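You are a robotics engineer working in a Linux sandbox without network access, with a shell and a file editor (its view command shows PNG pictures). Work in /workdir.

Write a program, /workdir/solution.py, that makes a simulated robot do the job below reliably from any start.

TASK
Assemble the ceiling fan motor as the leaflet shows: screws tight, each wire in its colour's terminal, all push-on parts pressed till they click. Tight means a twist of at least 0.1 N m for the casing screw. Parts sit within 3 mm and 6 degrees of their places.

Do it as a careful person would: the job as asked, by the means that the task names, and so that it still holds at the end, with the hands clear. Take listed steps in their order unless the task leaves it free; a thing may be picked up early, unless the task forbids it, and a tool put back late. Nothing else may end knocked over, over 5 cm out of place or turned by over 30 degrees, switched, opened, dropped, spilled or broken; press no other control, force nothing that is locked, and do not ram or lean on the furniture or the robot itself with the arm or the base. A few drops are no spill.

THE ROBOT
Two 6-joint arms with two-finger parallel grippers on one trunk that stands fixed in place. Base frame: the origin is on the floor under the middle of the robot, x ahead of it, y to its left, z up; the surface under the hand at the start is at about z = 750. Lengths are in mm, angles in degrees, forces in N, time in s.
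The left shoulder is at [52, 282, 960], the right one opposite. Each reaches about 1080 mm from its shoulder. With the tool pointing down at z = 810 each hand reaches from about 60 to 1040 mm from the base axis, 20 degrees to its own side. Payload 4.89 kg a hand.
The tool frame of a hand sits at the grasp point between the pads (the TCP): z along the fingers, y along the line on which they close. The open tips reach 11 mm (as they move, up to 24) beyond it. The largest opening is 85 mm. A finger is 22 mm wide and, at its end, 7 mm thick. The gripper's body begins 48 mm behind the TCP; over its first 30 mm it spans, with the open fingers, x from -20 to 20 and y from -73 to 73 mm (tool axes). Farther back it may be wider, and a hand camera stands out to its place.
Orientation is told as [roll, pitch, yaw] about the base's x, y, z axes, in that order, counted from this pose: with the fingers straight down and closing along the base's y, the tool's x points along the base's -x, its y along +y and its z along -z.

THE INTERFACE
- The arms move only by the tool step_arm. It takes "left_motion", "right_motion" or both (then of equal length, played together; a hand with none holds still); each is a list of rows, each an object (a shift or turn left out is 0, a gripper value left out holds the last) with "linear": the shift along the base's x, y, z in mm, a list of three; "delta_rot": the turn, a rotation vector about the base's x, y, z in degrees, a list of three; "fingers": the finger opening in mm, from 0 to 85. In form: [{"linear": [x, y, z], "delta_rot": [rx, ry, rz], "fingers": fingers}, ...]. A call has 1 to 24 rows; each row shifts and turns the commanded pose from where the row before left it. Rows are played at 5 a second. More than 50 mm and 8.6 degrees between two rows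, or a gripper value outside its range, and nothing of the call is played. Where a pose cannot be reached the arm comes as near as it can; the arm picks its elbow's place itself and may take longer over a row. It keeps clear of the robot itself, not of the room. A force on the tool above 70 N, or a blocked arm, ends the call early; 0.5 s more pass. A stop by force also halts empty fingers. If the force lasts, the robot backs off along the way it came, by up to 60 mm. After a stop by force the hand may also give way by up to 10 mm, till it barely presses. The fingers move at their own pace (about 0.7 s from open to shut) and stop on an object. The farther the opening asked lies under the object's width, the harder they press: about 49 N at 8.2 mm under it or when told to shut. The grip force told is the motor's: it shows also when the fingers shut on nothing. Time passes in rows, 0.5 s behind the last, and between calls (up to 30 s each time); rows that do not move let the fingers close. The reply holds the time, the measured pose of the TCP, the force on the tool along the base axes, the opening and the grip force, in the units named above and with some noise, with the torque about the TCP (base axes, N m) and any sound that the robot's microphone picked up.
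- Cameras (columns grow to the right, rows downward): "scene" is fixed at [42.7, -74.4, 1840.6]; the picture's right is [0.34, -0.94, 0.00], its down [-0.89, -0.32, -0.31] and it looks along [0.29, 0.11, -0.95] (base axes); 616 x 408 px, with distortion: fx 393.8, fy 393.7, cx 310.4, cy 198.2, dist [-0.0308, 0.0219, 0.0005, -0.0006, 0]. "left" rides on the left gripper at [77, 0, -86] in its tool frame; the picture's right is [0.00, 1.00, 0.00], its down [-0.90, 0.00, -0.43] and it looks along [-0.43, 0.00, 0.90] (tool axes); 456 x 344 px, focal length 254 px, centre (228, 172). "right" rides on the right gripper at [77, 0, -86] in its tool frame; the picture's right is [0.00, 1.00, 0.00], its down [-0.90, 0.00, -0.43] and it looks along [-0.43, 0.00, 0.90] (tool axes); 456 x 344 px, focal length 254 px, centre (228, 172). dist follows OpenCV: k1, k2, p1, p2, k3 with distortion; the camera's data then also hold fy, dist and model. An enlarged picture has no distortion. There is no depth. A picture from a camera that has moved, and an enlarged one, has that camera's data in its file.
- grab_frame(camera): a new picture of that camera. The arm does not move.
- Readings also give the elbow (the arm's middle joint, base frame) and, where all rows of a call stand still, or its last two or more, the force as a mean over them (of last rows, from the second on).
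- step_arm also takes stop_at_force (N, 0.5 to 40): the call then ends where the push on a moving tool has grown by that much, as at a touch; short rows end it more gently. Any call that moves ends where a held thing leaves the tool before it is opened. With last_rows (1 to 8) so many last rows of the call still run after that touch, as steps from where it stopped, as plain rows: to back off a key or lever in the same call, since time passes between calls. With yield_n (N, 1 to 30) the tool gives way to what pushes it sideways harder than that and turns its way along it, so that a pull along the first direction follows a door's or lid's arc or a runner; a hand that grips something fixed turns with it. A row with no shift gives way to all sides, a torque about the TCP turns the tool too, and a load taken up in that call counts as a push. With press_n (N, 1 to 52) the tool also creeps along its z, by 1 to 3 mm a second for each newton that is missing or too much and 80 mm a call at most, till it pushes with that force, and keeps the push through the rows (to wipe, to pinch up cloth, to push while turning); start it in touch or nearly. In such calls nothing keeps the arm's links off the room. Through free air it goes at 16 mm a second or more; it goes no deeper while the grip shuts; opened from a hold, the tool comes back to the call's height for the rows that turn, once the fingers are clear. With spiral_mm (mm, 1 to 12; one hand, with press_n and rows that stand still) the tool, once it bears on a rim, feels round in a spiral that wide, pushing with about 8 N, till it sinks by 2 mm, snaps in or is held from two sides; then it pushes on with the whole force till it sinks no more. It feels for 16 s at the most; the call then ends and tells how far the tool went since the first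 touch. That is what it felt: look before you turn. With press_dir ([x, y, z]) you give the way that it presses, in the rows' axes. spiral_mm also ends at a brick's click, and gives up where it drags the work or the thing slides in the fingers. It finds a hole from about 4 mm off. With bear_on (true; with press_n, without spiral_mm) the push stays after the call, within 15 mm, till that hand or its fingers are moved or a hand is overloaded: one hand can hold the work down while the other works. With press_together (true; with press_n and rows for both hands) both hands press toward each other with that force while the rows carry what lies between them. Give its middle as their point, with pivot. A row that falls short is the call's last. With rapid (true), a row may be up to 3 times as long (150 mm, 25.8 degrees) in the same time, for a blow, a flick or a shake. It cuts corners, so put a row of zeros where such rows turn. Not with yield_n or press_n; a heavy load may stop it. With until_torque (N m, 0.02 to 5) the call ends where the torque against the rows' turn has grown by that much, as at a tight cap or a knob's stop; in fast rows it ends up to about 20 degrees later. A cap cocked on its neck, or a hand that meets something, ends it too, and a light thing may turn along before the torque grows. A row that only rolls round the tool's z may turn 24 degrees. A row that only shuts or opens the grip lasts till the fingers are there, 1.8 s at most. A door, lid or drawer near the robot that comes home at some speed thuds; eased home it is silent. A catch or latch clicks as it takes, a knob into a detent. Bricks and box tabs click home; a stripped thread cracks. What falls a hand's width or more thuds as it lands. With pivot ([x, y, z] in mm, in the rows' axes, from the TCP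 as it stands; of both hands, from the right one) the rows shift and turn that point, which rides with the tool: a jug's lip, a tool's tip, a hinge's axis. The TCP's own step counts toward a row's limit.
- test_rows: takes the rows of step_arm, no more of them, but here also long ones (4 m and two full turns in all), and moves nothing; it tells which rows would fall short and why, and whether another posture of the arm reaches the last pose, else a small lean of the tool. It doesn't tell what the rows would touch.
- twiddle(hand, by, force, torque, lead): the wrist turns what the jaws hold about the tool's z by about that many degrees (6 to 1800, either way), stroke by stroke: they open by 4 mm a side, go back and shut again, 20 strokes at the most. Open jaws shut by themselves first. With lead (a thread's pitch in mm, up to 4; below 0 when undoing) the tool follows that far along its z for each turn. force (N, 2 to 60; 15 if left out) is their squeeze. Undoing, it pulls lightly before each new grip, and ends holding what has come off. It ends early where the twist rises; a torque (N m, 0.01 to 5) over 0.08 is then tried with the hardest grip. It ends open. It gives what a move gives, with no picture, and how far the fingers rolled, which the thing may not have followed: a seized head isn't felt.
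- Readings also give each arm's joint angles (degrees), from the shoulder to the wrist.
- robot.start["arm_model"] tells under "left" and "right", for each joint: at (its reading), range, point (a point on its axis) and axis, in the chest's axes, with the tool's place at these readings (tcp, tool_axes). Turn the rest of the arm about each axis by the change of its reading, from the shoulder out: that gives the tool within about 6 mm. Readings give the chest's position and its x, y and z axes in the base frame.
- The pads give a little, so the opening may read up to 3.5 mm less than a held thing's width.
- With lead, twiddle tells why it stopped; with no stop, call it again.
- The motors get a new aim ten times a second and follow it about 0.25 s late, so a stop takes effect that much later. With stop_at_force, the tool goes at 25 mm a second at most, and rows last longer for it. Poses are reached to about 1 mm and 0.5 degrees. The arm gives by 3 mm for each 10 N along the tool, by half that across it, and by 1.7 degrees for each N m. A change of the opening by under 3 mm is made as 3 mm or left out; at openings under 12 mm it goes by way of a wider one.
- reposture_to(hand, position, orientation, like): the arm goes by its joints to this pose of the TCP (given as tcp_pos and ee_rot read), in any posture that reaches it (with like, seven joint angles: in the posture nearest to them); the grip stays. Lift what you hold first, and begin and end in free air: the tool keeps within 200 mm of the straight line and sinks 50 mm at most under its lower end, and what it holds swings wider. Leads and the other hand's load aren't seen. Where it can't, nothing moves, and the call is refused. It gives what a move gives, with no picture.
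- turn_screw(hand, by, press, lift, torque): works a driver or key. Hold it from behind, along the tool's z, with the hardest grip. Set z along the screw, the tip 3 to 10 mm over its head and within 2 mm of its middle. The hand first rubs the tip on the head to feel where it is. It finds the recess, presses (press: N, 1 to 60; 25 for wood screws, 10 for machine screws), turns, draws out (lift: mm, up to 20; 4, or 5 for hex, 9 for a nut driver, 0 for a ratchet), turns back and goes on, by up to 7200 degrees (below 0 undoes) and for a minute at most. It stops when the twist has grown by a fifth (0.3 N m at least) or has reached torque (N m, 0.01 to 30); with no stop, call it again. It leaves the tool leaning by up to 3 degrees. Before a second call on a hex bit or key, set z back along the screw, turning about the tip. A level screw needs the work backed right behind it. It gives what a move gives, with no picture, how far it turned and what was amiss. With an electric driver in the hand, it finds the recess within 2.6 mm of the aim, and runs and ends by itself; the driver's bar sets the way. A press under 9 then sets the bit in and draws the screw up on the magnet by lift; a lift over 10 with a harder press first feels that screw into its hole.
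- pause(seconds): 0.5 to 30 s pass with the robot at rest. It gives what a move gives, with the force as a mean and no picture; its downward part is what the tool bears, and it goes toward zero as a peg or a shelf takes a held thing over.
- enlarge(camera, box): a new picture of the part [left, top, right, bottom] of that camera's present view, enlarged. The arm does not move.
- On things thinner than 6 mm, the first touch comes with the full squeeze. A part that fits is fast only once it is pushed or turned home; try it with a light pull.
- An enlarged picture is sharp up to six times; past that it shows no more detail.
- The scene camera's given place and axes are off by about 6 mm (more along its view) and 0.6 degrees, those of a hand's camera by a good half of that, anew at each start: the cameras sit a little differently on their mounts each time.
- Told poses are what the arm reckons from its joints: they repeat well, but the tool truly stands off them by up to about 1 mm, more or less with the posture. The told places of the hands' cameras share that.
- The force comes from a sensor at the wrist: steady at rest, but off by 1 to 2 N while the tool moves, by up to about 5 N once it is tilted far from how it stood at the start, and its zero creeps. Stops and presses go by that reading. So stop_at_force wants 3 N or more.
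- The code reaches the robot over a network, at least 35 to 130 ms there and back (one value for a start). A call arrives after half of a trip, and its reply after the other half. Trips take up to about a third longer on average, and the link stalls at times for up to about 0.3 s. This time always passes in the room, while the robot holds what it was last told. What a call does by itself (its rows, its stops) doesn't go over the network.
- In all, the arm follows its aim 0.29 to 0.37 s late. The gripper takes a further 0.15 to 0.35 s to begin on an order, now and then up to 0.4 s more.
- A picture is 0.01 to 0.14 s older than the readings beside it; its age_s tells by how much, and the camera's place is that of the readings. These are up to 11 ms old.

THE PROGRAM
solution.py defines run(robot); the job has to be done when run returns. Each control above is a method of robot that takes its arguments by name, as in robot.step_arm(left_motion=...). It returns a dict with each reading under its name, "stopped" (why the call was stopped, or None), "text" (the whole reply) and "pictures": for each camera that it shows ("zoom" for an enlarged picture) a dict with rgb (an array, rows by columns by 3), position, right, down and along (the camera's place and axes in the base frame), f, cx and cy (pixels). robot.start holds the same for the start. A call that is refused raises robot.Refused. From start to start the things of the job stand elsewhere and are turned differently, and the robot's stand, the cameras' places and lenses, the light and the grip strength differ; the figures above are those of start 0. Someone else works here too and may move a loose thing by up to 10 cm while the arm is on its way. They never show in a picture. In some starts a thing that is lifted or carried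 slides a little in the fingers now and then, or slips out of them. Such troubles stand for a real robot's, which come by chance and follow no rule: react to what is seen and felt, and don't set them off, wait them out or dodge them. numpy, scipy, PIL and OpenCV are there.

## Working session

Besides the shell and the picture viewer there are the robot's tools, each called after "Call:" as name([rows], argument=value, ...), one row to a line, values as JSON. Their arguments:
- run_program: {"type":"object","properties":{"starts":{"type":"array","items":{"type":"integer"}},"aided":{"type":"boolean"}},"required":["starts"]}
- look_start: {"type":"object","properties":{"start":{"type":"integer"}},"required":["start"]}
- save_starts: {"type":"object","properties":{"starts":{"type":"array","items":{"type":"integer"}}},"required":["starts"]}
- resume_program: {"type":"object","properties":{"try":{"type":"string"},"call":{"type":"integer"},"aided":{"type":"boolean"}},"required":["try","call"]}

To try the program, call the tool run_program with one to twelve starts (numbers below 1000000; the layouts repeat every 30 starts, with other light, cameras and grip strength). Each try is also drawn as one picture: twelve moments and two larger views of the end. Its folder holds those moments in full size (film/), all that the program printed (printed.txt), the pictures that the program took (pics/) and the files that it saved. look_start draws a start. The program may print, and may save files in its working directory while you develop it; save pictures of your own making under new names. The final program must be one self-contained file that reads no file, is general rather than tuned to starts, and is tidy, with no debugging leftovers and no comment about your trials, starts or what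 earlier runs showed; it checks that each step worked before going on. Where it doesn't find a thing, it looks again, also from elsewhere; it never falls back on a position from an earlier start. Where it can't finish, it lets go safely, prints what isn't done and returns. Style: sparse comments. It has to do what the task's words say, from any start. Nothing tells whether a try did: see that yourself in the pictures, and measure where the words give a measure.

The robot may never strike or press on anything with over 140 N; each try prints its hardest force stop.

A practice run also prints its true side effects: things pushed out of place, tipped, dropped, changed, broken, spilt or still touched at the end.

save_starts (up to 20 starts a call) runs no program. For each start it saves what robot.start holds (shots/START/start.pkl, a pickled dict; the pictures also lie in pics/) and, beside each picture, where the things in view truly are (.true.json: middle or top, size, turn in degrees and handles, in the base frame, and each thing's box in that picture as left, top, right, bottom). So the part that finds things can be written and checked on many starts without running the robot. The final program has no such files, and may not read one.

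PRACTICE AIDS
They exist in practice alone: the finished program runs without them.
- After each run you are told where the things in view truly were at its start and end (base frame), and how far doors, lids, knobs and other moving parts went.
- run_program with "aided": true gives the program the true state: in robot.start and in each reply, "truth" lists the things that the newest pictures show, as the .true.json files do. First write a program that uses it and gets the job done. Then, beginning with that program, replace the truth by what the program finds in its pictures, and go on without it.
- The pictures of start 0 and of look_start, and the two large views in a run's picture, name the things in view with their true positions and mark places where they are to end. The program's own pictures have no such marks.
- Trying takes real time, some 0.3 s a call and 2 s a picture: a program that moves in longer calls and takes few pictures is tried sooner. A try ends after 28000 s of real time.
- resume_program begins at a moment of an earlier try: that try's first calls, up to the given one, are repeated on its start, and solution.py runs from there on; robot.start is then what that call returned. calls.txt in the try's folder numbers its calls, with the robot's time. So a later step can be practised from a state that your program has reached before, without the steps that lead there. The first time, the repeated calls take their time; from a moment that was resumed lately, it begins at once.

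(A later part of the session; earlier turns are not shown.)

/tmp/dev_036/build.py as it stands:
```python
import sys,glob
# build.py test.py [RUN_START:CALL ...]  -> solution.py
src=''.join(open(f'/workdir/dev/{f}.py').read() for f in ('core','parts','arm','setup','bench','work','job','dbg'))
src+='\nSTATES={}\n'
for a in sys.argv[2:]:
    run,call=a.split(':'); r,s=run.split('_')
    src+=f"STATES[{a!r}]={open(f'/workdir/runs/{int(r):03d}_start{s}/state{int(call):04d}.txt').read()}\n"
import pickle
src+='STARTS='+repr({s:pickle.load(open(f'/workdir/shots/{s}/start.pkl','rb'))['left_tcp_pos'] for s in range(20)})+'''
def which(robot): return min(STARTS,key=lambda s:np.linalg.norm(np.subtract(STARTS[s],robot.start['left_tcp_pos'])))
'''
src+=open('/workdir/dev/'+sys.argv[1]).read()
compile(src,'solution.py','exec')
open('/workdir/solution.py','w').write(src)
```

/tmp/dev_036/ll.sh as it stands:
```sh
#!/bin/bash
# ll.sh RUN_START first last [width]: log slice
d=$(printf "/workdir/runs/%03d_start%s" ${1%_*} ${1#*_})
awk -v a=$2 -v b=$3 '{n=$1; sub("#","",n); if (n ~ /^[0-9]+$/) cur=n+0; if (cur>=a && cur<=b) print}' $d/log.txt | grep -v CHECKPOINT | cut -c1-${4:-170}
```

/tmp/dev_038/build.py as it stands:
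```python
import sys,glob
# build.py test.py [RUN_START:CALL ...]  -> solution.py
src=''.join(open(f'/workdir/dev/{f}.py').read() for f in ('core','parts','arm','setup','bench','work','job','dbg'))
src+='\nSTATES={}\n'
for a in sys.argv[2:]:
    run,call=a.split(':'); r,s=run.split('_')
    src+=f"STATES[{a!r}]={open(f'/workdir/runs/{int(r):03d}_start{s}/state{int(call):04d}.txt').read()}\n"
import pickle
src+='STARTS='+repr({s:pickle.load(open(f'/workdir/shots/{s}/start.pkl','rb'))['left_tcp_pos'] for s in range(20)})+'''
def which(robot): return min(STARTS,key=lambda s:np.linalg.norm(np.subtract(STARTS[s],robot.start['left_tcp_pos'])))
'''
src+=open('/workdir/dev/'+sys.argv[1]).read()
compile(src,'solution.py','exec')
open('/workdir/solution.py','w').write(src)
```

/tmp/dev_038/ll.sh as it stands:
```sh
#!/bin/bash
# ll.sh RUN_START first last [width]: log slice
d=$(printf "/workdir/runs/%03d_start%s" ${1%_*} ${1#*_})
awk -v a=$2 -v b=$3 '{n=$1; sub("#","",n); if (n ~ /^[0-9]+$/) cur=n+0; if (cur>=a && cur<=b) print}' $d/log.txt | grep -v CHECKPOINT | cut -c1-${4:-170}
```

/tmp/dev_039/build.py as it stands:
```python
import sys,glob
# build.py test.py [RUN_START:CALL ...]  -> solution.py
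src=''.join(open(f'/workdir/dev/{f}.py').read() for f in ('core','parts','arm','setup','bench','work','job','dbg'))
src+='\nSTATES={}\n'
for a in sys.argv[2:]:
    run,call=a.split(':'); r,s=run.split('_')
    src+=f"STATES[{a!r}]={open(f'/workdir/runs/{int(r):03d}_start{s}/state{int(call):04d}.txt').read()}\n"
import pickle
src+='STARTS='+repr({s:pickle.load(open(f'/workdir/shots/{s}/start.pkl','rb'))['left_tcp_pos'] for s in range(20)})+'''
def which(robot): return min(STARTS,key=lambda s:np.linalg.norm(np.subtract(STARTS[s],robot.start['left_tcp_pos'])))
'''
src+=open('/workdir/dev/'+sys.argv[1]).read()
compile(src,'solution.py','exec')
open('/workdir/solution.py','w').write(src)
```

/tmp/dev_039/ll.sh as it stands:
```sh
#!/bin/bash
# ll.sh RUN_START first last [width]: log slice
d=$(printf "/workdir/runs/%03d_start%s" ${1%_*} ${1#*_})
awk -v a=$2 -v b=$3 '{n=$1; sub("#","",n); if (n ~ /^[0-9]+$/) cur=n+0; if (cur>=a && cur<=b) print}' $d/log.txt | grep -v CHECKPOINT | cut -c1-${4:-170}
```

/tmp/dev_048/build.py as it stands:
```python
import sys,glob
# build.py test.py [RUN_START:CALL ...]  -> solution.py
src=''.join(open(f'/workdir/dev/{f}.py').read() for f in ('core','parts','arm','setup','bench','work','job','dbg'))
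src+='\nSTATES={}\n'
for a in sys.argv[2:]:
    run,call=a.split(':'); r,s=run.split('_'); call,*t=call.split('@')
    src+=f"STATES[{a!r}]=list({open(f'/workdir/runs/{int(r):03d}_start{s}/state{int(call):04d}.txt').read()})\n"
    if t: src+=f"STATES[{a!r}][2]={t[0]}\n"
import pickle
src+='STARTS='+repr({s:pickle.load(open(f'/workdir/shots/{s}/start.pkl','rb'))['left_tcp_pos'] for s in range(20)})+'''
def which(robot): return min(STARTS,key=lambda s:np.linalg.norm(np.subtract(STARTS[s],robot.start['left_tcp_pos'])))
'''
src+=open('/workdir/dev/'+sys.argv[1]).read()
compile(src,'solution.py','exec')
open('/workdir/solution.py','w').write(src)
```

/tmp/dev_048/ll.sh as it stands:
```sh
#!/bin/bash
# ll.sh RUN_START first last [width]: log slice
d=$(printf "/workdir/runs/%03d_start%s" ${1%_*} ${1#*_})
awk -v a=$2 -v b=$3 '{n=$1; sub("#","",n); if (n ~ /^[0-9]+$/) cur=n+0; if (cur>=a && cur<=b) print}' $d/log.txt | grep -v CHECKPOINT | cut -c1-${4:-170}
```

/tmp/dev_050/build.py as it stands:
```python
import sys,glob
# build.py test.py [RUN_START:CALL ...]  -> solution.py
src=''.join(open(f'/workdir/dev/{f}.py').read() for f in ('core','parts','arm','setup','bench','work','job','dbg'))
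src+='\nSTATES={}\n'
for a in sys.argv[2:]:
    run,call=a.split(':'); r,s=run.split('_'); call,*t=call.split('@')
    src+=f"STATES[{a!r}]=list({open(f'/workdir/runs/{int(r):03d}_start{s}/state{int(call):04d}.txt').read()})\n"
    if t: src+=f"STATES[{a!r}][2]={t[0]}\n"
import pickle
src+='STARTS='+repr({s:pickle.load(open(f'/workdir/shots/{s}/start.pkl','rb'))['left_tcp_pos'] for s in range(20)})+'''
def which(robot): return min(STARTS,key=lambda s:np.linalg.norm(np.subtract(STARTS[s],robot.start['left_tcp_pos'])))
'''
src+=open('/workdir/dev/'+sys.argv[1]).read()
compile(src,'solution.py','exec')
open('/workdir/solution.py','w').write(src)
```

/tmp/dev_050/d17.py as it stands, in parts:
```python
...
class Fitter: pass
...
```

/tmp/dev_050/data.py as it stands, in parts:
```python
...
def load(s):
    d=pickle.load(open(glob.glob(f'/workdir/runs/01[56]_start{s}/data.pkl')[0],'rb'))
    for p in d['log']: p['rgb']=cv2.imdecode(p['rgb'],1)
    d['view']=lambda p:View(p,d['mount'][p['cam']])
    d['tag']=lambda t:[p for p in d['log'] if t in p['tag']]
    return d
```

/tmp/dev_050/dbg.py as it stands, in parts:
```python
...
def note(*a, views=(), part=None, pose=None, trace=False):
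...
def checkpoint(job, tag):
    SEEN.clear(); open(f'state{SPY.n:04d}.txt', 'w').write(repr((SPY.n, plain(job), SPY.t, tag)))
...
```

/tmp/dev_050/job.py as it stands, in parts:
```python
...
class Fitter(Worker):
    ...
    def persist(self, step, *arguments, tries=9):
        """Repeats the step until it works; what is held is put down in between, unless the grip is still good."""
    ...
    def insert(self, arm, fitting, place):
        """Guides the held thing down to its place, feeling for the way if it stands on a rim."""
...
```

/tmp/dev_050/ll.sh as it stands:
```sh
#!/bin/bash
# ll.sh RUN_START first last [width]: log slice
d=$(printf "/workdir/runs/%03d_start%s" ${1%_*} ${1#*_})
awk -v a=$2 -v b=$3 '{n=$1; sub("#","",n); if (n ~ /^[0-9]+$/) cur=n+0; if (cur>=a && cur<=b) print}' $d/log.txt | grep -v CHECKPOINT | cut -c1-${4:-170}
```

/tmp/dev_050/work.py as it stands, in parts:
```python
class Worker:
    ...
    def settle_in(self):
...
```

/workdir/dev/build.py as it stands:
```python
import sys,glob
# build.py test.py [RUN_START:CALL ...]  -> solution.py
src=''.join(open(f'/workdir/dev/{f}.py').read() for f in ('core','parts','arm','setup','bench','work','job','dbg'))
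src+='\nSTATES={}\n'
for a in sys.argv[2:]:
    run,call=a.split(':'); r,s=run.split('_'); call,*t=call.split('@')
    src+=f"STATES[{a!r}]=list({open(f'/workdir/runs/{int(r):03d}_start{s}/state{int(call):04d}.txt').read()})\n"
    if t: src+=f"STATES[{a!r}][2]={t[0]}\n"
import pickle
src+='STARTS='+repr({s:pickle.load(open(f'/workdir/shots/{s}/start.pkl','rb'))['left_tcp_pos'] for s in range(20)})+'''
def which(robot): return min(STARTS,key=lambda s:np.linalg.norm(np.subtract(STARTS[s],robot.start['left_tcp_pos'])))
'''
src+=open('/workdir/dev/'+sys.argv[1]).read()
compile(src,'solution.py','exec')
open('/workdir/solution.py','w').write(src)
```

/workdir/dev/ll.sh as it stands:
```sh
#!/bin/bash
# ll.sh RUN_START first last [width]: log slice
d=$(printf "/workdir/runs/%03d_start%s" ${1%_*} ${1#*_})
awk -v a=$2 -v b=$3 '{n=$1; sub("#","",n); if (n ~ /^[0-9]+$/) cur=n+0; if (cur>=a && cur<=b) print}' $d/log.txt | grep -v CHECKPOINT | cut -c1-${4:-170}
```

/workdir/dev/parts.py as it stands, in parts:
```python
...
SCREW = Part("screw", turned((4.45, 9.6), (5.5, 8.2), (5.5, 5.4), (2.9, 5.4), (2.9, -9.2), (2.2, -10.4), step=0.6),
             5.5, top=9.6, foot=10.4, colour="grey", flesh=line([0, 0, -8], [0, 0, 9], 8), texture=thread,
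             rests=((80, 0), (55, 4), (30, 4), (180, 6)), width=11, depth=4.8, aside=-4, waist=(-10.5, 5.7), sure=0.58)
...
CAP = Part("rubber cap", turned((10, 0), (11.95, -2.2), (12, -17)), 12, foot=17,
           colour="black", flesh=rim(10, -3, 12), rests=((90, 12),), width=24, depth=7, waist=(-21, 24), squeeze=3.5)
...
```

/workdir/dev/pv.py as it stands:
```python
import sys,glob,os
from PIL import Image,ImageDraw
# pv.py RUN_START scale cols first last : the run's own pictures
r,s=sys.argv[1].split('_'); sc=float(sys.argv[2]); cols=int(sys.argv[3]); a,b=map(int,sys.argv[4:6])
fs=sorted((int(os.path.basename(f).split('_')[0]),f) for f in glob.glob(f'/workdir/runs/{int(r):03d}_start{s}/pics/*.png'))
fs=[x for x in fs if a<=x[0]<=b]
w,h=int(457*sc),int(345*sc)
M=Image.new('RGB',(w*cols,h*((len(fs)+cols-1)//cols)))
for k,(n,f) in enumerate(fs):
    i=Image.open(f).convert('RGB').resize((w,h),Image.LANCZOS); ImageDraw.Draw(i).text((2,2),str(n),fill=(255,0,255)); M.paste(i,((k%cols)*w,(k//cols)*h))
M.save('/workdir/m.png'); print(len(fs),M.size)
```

View /workdir/m.png

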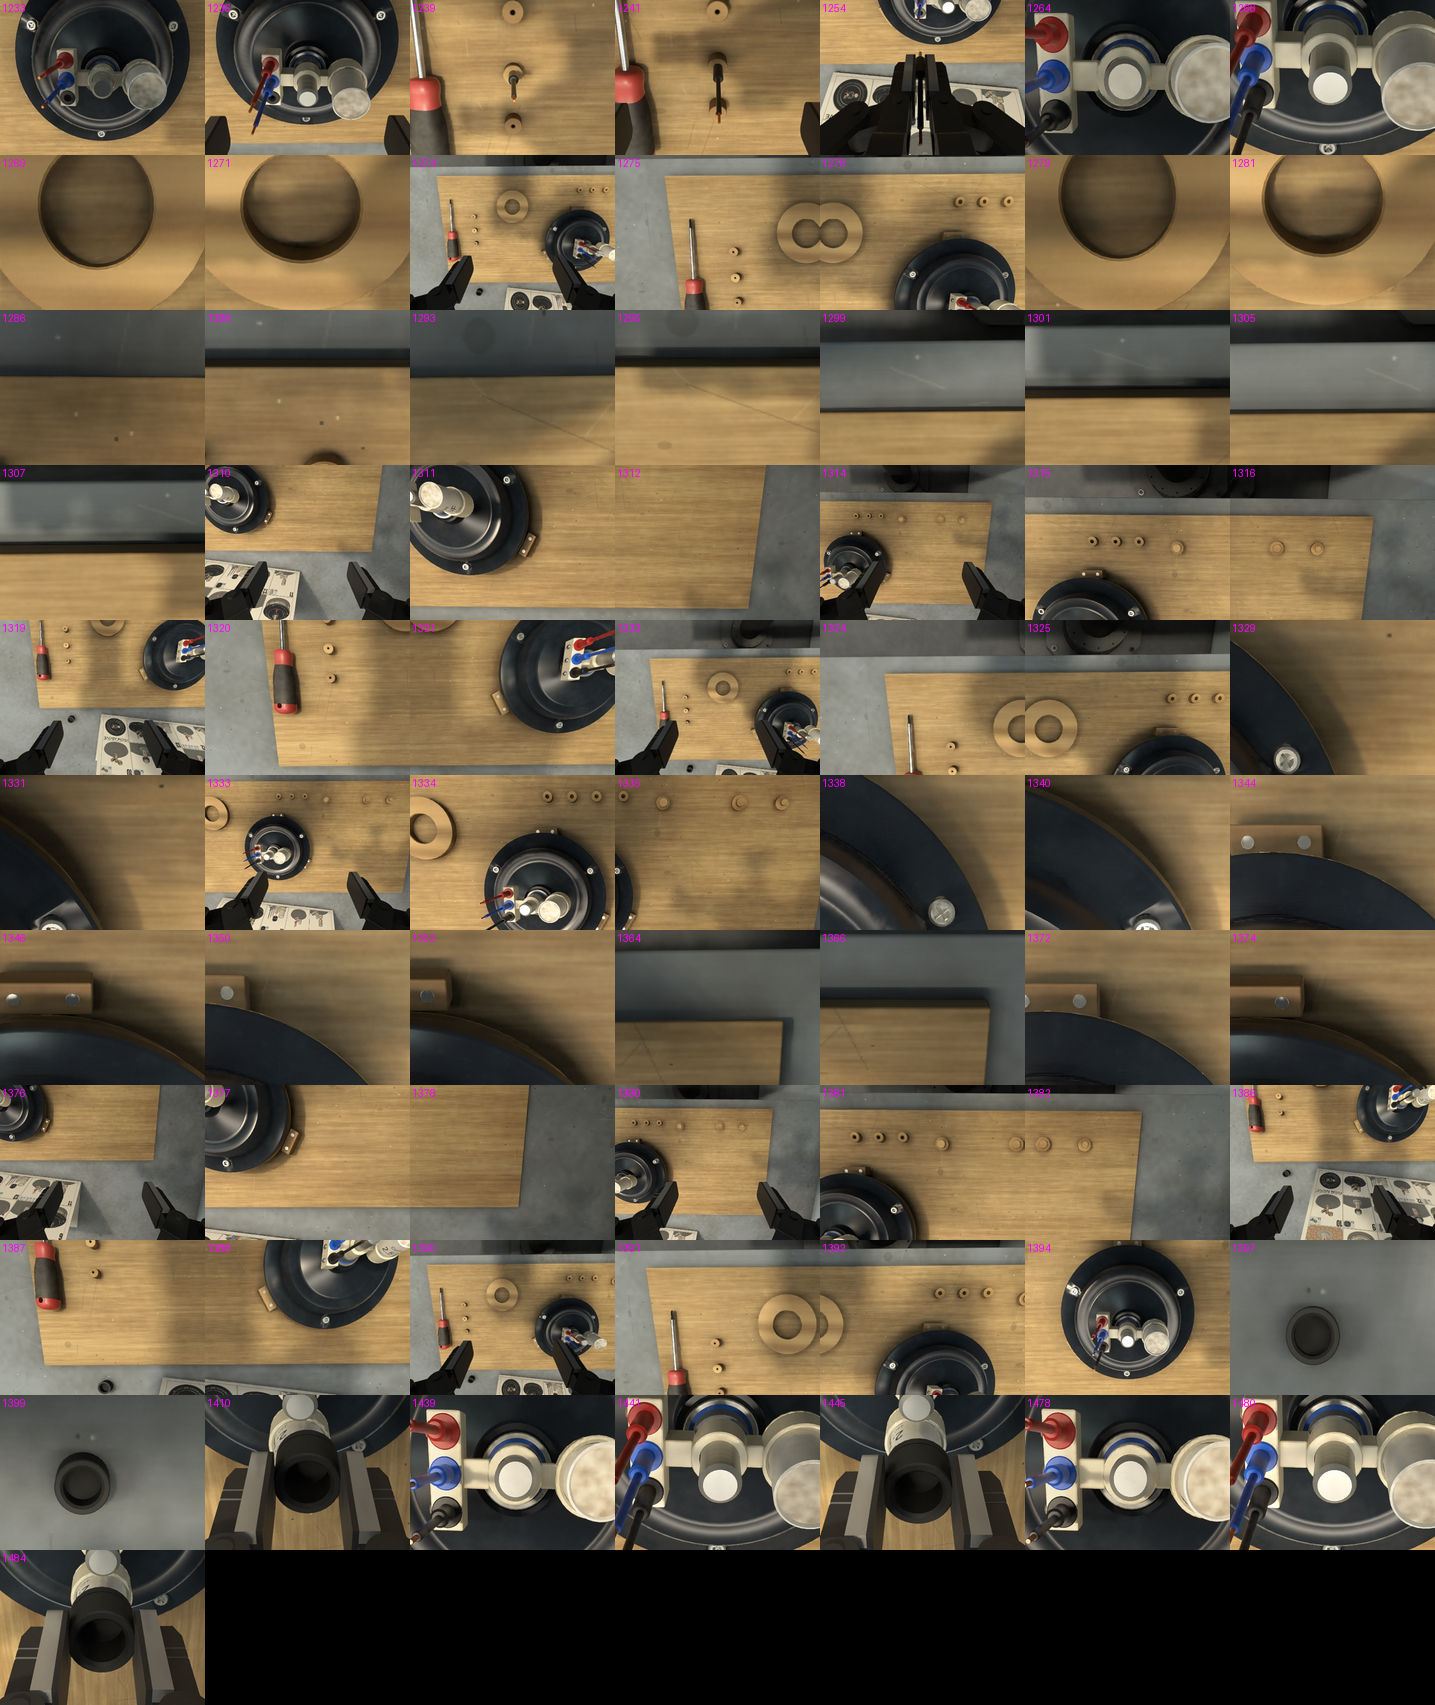

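Call:
save_starts(starts=[20,21,22,23,24,25,26,27,28,29])

```text
shots/20: start.pkl, pics/000_scene.true.json, pics/000_right.true.json, pics/000_left.true.json
shots/21: start.pkl, pics/000_scene.true.json, pics/000_right.true.json, pics/000_left.true.json
shots/22: start.pkl, pics/000_scene.true.json, pics/000_right.true.json, pics/000_left.true.json
shots/23: start.pkl, pics/000_scene.true.json, pics/000_right.true.json, pics/000_left.true.json
shots/24: start.pkl, pics/000_scene.true.json, pics/000_right.true.json, pics/000_left.true.json
shots/25: start.pkl, pics/000_scene.true.json, pics/000_right.true.json, pics/000_left.true.json
shots/26: start.pkl, pics/000_scene.true.json, pics/000_right.true.json, pics/000_left.true.json
shots/27: start.pkl, pics/000_scene.true.json, pics/000_right.true.json, pics/000_left.true.json
shots/28: start.pkl, pics/000_scene.true.json, pics/000_right.true.json, pics/000_left.true.json
shots/29: start.pkl, pics/000_scene.true.json, pics/000_right.true.json, pics/000_left.true.json
```

```bash
cd /workdir && python3 - <<'E'
import json,glob,numpy as np,collections
for s in range(30):
    T={}
    for f in glob.glob(f'shots/{s}/pics/*.true.json'):
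        d=json.load(open(f)); d=d if isinstance(d,list) else d.get('things',d)
        for t in d: T[(t['name'],tuple(t['centre']))]=t
    if s==0: print([t for t in T.values() if 'fan leaflet' in t['name']])
    c=[t for t in T.values() if t['name']=='lower fan casing'] or [dict(centre=np.add(t['centre'],[20,0,0])) for t in T.values() if t['name']=='fan job board']
    c=np.array(c[0]['centre'],float)*[1,1,0]
    o=[]
    for t in T.values():
        n=t['name']; r=(np.array(t['centre'])-c).astype(int).tolist()
        if n=='fan leaflet': o.insert(0,f"LEAF{r} y{t['yaw']:.0f}")
        elif n in('rubber shaft cap','running capacitor') or (n.split()[-1] in('holder','tail','bearing','collar','rotor','casing','stator') and t['tilt']>12) or (n=='casing screw' and not 65<t['tilt']<95): o.append(f"{n.split()[-1]}{r} t{t['tilt']:.0f}")
    print(s,c[:2].astype(int),' '.join(o).replace(', ',','))
E
python3 dev/pv.py 50_21 0.6 4 1232 1241
```

```text
[{'name': 'fan leaflet', 'centre': [788.0, 123.0, 883.0], 'size': [420.0, 193.0, 265.0], 'yaw': -80.0, 'tilt': 0, 'foot_top_z': [750.0, 1015.0], 'box': [0, 151, 320, 344]}]
0 [464 110] LEAF[324,13,883] y-80 capacitor[-169,-364,775] t90 cap[137,-389,770] t0
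4 (1096, 207)Traceback (most recent call last):
  File "<stdin>", line 9, in <module>
IndexError: list index out of range
```

View /workdir/runs/050_start21/film.png

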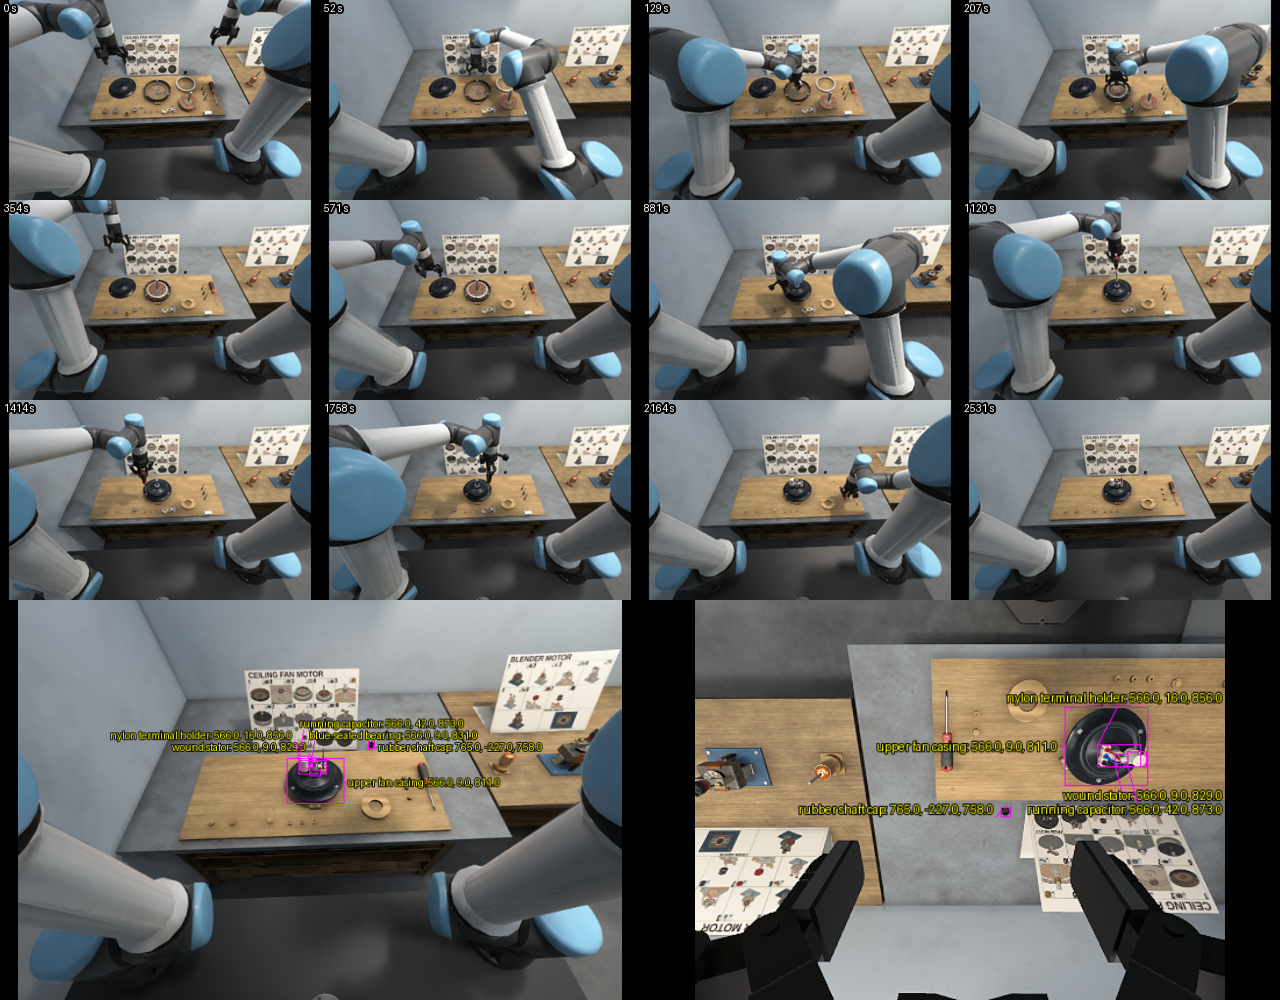

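```bash
cd /workdir && cat > dev/t34.py <<'E'
import json,glob,numpy as np,collections,re
NOM={'lower fan casing':(0,0),'fan job board':(-20,0),'stop collar':(-150,150),'red-sealed bearing':(-150,345),'red wire tail':(10,-330)}
for s in range(30):
    T={}
    for f in glob.glob(f'shots/{s}/pics/*.true.json'):
        d=json.load(open(f)); d=d if isinstance(d,list) else d.get('things',d)
        for t in d: T[(t['name'],tuple(t['centre']))]=t
    c=[np.subtract(t['centre'][:2],NOM[t['name']]) for t in T.values() if t['name'] in NOM]
    c=np.append(c[0],0)
    o=[]
    for t in T.values():
        n=t['name']; r=(np.array(t['centre'])-c).astype(int).tolist()
        if n=='fan leaflet': o.insert(0,f"LEAF{r[:2]} y{t['yaw']:.0f}")
        elif n in('rubber shaft cap','running capacitor') or (n.split()[-1] in('holder','tail','bearing','collar','rotor','casing','stator') and t['tilt']>12) or (n=='casing screw' and not 65<t['tilt']<95): o.append(f"{n.split()[-1]}{r} t{t['tilt']:.0f}")
    print(s,c[:2].astype(int),' '.join(o).replace(', ',','))
E
python3 dev/t34.py; python3 dev/pv.py 50_26 1.2 3 1396 1410
```

```text
0 [464 110] LEAF[324,13] y-80 capacitor[-169,-364,775] t90 cap[137,-389,770] t0
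1 [414  10] LEAF[316,25] y-101 capacitor[-202,-339,775] t91 cap[135,-78,770] t0
2 [464  10] capacitor[-200,-311,775] t90 cap[154,-384,770] t0
3 [564 -40] capacitor[-183,-399,775] t90 cap[160,-351,770] t0
4 [514  60] capacitor[-167,-390,775] t90 cap[102,-383,770] t0
5 [564  60] capacitor[-193,-388,776] t90 cap[103,-347,770] t0
6 [414 -40] capacitor[-194,-322,775] t90 cap[132,-335,770] t0
7 [464  60] capacitor[-178,-378,776] t90 cap[103,-383,770] t0
8 [464  10] LEAF[321,-49] y-79 capacitor[-120,-316,775] t90 cap[136,-370,770] t0
9 [564  10] screw[-209,108,760] t31 capacitor[-167,-383,775] t90 cap[138,-344,770] t0
10 [414 -40] LEAF[309,-6] y-98 capacitor[-182,-350,775] t90 cap[138,-363,770] t0
11 [564 -40] capacitor[-129,-311,775] t90 cap[161,-324,770] t0
12 [464 -40] capacitor[-188,-319,776] t90 cap[147,-68,770] t0
13 [514 110] capacitor[-174,-316,775] t90 cap[131,-338,770] t0
14 [414 -40] capacitor[-75,-359,776] t90 cap[138,-325,770] t0
15 [464 110] LEAF[303,16] y-90 capacitor[-196,-323,775] t90 cap[123,-65,770] t0
16 [564  10] capacitor[-183,-382,775] t90 cap[125,-100,770] t0
17 [414  10] LEAF[307,-2] y-89 capacitor[-173,-339,776] t90 cap[108,-416,770] t0
18 [414  10] LEAF[321,31] y-87 capacitor[-128,-356,776] t90 cap[163,-317,770] t0
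19 [514  10] holder[-210,-49,770] t25 capacitor[-171,-343,775] t90 cap[152,-344,770] t0
20 [564  10] capacitor[-116,-340,775] t90 cap[179,-265,763] t35
21 [564  10] capacitor[-195,-318,776] t90 cap[201,-237,758] t180
22 [514  60] screw[-211,39,760] t31 holder[-215,-33,768] t24 capacitor[-181,-389,775] t90 cap[149,-373,770] t0
23 [414  10] capacitor[-183,-350,775] t90 cap[158,-352,770] t0
24 [564  10] capacitor[-170,-332,775] t90 cap[133,-378,770] t0
25 [464 110] capacitor[-193,-324,775] t91 cap[109,-386,770] t0
26 [514 -40] capacitor[-166,-334,776] t90 cap[207,-333,758] t180
27 [464  10] capacitor[-193,-347,775] t90 cap[160,-374,770] t0
28 [414 -40] LEAF[310,37] y-93 capacitor[-150,-330,785] t0 cap[114,-374,770] t0
29 [464 -40] capacitor[-192,-344,775] t91 cap[134,-327,770] t0
3 (1644, 414)
```

View /workdir/m.png

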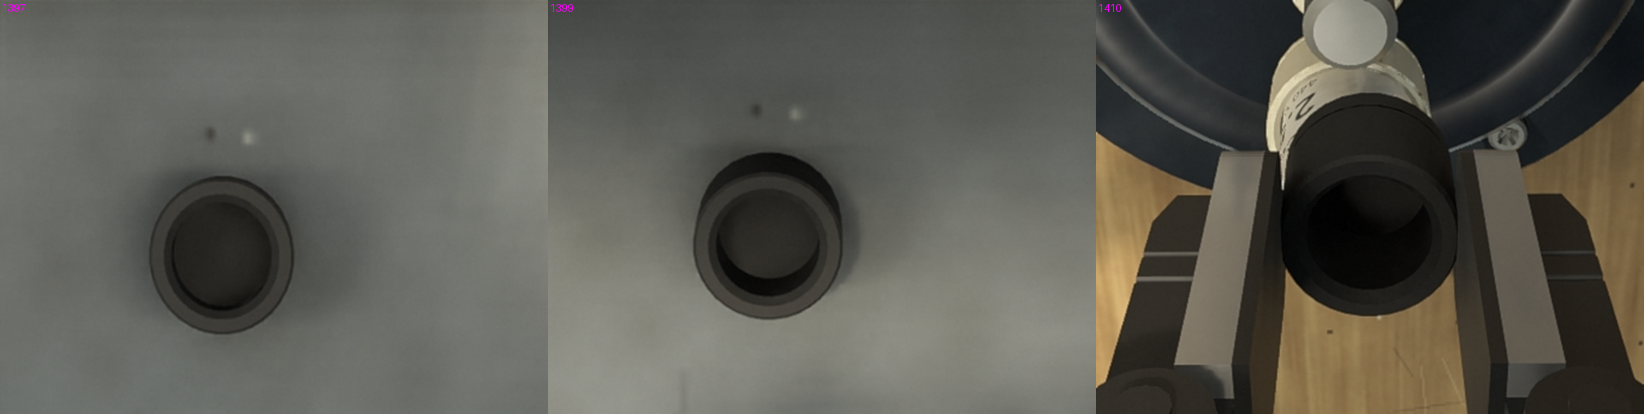

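```bash
cd /workdir && sed -i 's/for s in range(20)})/for s in range(30)})/' dev/build.py && cat > dev/x13.py <<'E'


def run(robot):
    j = Fitter(Spy(robot))
    j.settle_in(); checkpoint(j, 1)
    try:
        j.persist(j.hold_upright, SCREW if which(robot) == 28 else CAP, tries=2)
    except Exception as e:
        note('FAILED', repr(e), trace=not isinstance(e, Stuck))
E
python3 dev/build.py x13.py; python3 - <<'E'
import pickle,numpy as np
P=np.array([pickle.load(open(f'/workdir/shots/{s}/start.pkl','rb'))['left_tcp_pos'] for s in range(30)])
D=np.linalg.norm(P[:,None]-P,axis=2)+np.eye(30)*999; print(D.min())
E
```

```text
15.435672968808413
```

Call:
run_program(starts=[28], aided=true)

```text
start 28: the program ran to its end; ended at 210 s after 122 calls; force stops 1, the hardest at 70 N; side effects: fan screw is still touched; picture: runs/052_start28/film.png
truly, at the start (base frame, mm): fan rotor middle [474.0, -255.0, 773.0], turned -90.0 degrees; wound stator middle [239.0, -274.0, 824.0], turned 102.0 degrees; brass spacer middle [213.0, 351.0, 770.0], turned -150.0 degrees; upper fan casing middle [439.0, 235.0, 784.0], turned -65.0 degrees; stop collar middle [264.0, 110.0, 775.0], turned -90.0 degrees; red-sealed bearing middle [264.0, 305.0, 775.0], turned -90.0 degrees; blue-sealed bearing middle [264.0, 235.0, 775.0], turned -90.0 degrees; nylon terminal holder middle [253.0, -108.0, 771.0], turned -78.0 degrees; running capacitor middle [264.0, -370.0, 785.0], turned -90.0 degrees; red wire tail middle [424.0, -370.0, 798.0], turned -90.0 degrees; blue wire tail middle [334.0, -370.0, 798.0], turned -90.0 degrees; black wire tail middle [379.0, -370.0, 798.0], turned -90.0 degrees; rubber shaft cap middle [528.0, -414.0, 770.0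], turned -79.0 degrees; fan leaflet middle [724.0, -3.0, 883.0], turned -93.0 degrees; lower fan casing middle [414.0, -40.0, 777.0], turned -90.0 degrees; fan job board middle [394.0, -40.0, 763.0], turned -90.0 degrees
truly, at the end (base frame, mm): fan rotor middle [474.0, -255.0, 773.0], turned -90.0 degrees; wound stator middle [239.0, -274.0, 824.0], turned 102.0 degrees; brass spacer middle [213.0, 351.0, 770.0], turned -150.0 degrees; upper fan casing middle [439.0, 235.0, 784.0], turned -65.0 degrees; stop collar middle [264.0, 110.0, 775.0], turned -90.0 degrees; red-sealed bearing middle [264.0, 305.0, 775.0], turned -90.0 degrees; blue-sealed bearing middle [264.0, 235.0, 775.0], turned -90.0 degrees; casing screw middle [200.0, -59.0, 754.0], turned 146.0 degrees; casing screw middle [355.0, -188.0, 896.0], turned -40.0 degrees; casing screw middle [370.0, 78.0, 766.0], turned 10.0 degrees; nylon terminal holder middle [253.0, -108.0, 771.0], turned -78.0 degrees; running capacitor middle [264.0, -370.0, 785.0], turned -90.0 degrees; red wire tail middle [424.0, -370.0, 798.0], turned -90.0 degrees; blue wire tail middle [334.0, -370.0, 798.0], turned -90.0 degrees; black wire tail middle [379.0, -370.0, 798.0], turned -90.0 degrees; rubber shaft cap middle [528.0, -414.0, 770.0], turned -79.0 degrees
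```

```bash
cd /workdir && bash dev/ll.sh 52_28 55 122 200 | sed 's/stops so far: ., the hardest at .. N//' | grep -v "truth"; ls runs | tail -3
```

```text
  55 R15  p[428.8,-360.4,1437.7] r[0.2,0.0,0.0] F[-0.3,-0.2,-0.7] op85.1 g0 
  56 test l left hand would fall short: row 7, 8 (row 7: the arm would meet the robot's body; short by 5.0 mm and 0.0 degrees; another posture of the arm reaches 
  57 test l left hand would fall short: row 7, 8 (row 7: the arm would meet the robot's body; short by 6.0 mm and 0.0 degrees; another posture of the arm reaches 
  58 test l left hand would fall short: row 7, 8 (row 7: the arm would meet the robot's body; short by 5.0 mm and 0.0 degrees; another posture of the arm reaches 
  59 test l left hand would fall short: row 2, 3, 4, 5, 6, 7, 8, 9 (row 2: the arm would meet the robot's body; short by 61.0 mm and 10.0 degrees; another posture
  60 test l left hand would fall short: row 7, 8 (row 7: the arm would meet the robot's body; short by 6.0 mm and 0.0 degrees; another posture of the arm reaches 
  61 test l left hand would fall short: row 2, 3, 4, 5, 7, 8 (row 2: the arm would meet the robot's body; short by 90.0 mm and 20.0 degrees; another posture of th
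  62 test l left hand would fall short: row 7, 8 (row 7: the arm would meet the robot's body; short by 6.0 mm and 0.0 degrees; another posture of the arm reaches 
  63 test l left hand would fall short: row 2, 3, 4, 5, 6, 7, 8, 9, 10, 11 (row 2: joint 6 at its end (1 is at the shoulder); short by 32.0 mm and 8.0 degrees; an
  64 test l left hand would fall short: row 7, 8 (row 7: the arm would meet the robot's body; short by 7.0 mm and 0.0 degrees; another posture of the arm reaches 
  65 L7  p[269.6,129.9,1480.3] r[0.1,-0.3,0.0] F[0.0,0.4,-0.2] op85.1 g0 
  67 R24  f=85 p[295.0,137.1,964.2] r[-0.1,0.1,0.0] F[-0.3,0.6,0.1] op85.1 g0 
  68 R7  p[272.9,219.0,861.5] r[0.1,0.1,0.0] F[0.5,-0.7,-0.4] op85.1 g0 
  70 R6  f=85 p[207.1,220.3,844.0] r[0.0,0.1,0.0] F[0.0,-0.2,-0.2] op85.1 g0 
#71 t112 inspect screw right <200.8,222.6,759.3 t179.7 b-144 y73.0> 0.91
  72 test r right hand would fall short: row 3, 4 (row 3: the arm would meet the robot's body; short by 8.0 mm and 0.0 degrees; another posture of the arm reaches
  73 test r right hand would fall short: row 2, 3, 4, 5, 6, 7 (row 2: joint 6 at its end (1 is at the shoulder); short by 7.0 mm and 34.0 degrees; another posture
  74 R24  p[428.2,-329.8,1405.0] r[0.0,-0.1,0.0] F[-0.4,0.6,-0.5] op85.1 g0 
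  75 R1  p[428.7,-360.2,1438.8] r[-0.1,0.0,0.0] F[-0.1,0.1,-1.0] op85.1 g0 
  76 test l left hand would fall short: row 2, 3, 4, 5 (row 2: the arm would meet the robot's body; short by 12.0 mm and 1.0 degrees; another posture of the arm r
  77 test l left hand would fall short: row 2, 3, 4, 5 (row 2: the arm would meet the robot's body; short by 12.0 mm and 3.0 degrees; another posture of the arm r
#78 t122 pick screw right <192.7,222.6,775.9 t180.0 b0 y-179.8> 10.53 22.53 128.95
  79 R24  f=23 p[239.2,105.8,950.8] r[-0.1,-0.3,0.0] F[-0.2,0.2,-0.1] op22.1 g0 
  80 R7  p[191.9,221.7,802.3] r[-0.1,-0.2,0.0] F[0.1,0.4,-0.6] op22.1 g0 
  81 R2  p[192.1,223.1,804.7] r[0.1,0.3,0.5] F[-0.5,0.0,-1.2] op22.1 g0 
  82 R2  p[192.9,221.7,803.4] r[0.0,-0.2,0.0] F[-0.6,0.5,-0.6] op22.1 g0 
  83 R17 stop_at_force=4 p[193.0,221.6,773.6] r[0.0,-0.2,0.0] F[-0.2,0.4,0.1] op22.1 g0 TOUCH
  84 R1  p[192.9,221.8,774.8] r[0.0,-0.2,0.0] F[0.0,0.5,-0.6] op22.1 g0 
  85 R1  f=7 p[192.9,221.8,774.8] r[0.0,-0.2,0.0] F[-0.2,0.3,-0.5] op10.8 g34 
  86 R1  p[192.9,221.8,774.9] r[0.0,-0.2,0.0] F[0.0,0.3,-0.3] op10.8 g34 
  87 R5  p[193.0,221.9,799.9] r[0.0,-0.2,0.0] F[0.4,0.4,-1.0] op10.8 g33 
  88 R9  p[379.8,132.3,810.0] r[-0.4,0.0,0.0] F[-0.9,-0.1,-0.9] op10.8 g33 
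  89 L7  p[429.9,359.4,1440.6] r[-0.1,0.0,0.0] F[0.0,0.0,-0.8] op85.1 g0 
  90 R13  p[350.8,-187.3,802.9] r[0.2,-0.1,67.4] F[0.3,0.4,-0.1] op10.8 g34 
  91 R14 stop_at_force=5.0 p[351.9,-187.8,786.9] r[0.1,-0.1,67.3] F[0.2,-0.1,-0.2] op10.8 g34  stopped in row 11 (right hand): the force on the tool passed its limi
  92 R1  p[352.3,-187.7,787.7] r[0.1,-0.1,67.3] F[-0.5,0.1,-0.8] op10.8 g34 
  93 R1  f=19 p[352.3,-187.7,787.6] r[0.1,-0.1,67.3] F[-0.4,0.1,-0.7] op18.4 g0 
  94 R2  p[352.1,-188.0,799.3] r[0.1,-0.1,67.3] F[0.3,0.6,-0.9] op18.4 g0 
  95 R11 stop_at_force=5.0 p[332.0,-179.4,799.7] r[0.1,-0.1,67.3] F[0.5,-0.2,-0.5] op18.4 g0 
  96 R2  p[331.9,-179.3,816.1] r[0.1,-0.1,67.3] F[0.1,0.2,0.0] op18.4 g0 
  98 R1  p[331.7,-179.3,831.9] r[0.1,-0.1,67.3] F[-0.2,0.5,-0.8] op18.4 g0 
  99 R12  f=85 p[423.2,-180.3,860.7] r[0.3,0.1,-0.2] F[-0.8,0.0,-1.0] op85.1 g0 
  101 R6  f=85 p[358.0,-180.2,843.9] r[-0.2,0.0,0.3] F[0.0,-0.3,-0.9] op85.1 g0 
#102 t169 inspect screw right <338.7,-174.6,767.0 t79.7 b-13 y-4.8> 0.68
#103 t169 pick screw right <328.6,-172.3,787.7 t180.0 b0 y167.1> 5.70 17.70 0.43
  104 R3  f=18 p[327.7,-173.3,812.0] r[-0.1,-0.1,-12.9] F[-0.5,0.5,-0.4] op17.7 g0 
  105 R2 stop_at_force=5.0 p[328.9,-171.8,804.9] r[-0.1,-0.1,-12.9] F[0.1,0.3,-0.7] op17.7 g0 
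  106 R2  p[328.3,-172.7,805.3] r[0.0,-0.1,-12.9] F[0.2,0.1,-0.4] op17.7 g0 
  107 R12 stop_at_force=4 p[328.3,-172.6,786.1] r[0.0,0.0,-12.9] F[0.5,-0.1,0.1] op17.7 g0  TOUCH
  108 R1  p[328.4,-172.5,786.9] r[-0.1,-0.1,-12.9] F[-0.1,0.0,-0.3] op17.7 g0 
  109 R1  f=0 p[328.6,-172.5,786.9] r[-0.1,0.4,-12.9] F[-0.2,-0.2,-0.6] op4.8 g53 
  110 R1  p[328.6,-172.5,787.0] r[-0.1,0.4,-12.9] F[-0.3,-0.2,-0.4] op4.8 g53 
  111 R5  p[328.0,-172.4,811.8] r[-0.1,0.4,-12.9] F[0.2,0.1,-0.7] op4.8 g54 
  112 R16  p[354.4,-207.4,907.4] r[0.3,-34.6,89.7] F[1.3,-0.4,-0.7] op4.8 g53 
#113 t191 in hand screw <-10.1,-0.1,21.0 t100.7 b-180 y8.2> <-10.2,-0.1,20.8 t100.8 b-180 y8.2> 0.99
#113 t191 handover <354.8,-187.0,897.1 t44.6 b90 y98.2> <351.0,-166.5,917.9 t135.4 b-90 y179.1>
  114 L17  f=23 p[350.6,-152.2,932.3] r[-44.2,0.1,-0.1] F[0.4,2.5,-0.2] op23.2 g0 
  115 L2  p[351.5,-152.1,932.1] r[-44.9,0.3,-0.1] F[0.4,2.9,-0.2] op23.2 g0 
  116 L2  p[351.3,-153.2,932.2] r[-44.4,0.2,-0.1] F[0.7,2.7,-0.3] op23.2 g0 
  117 L10 stop_at_force=5.0 p[350.6,-166.1,918.1] r[-44.4,0.3,-0.1] F[0.7,2.9,0.3] op23.2 g0 
  118 L1  f=0 p[350.8,-165.9,918.0] r[-44.9,0.3,-0.1] F[0.9,2.9,-0.1] op10.8 g57 
  119 L1  p[350.8,-165.9,918.0] r[-44.9,0.3,-0.1] F[1.0,2.5,0.1] op10.8 g56 
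  120 R1  f=16 p[354.5,-207.5,907.3] r[0.4,-34.5,89.7] F[1.7,-0.2,-0.4] op16.1 g0 
  121 R5  p[355.4,-249.9,969.2] r[0.3,-34.5,89.7] F[1.4,0.3,-0.9] op16.1 g0 
  122 R16  p[429.8,-360.3,1439.5] r[0.1,0.0,0.1] F[0.4,-0.1,-0.7] op16.1 g0 
050_start28
050_start29
052_start28
```

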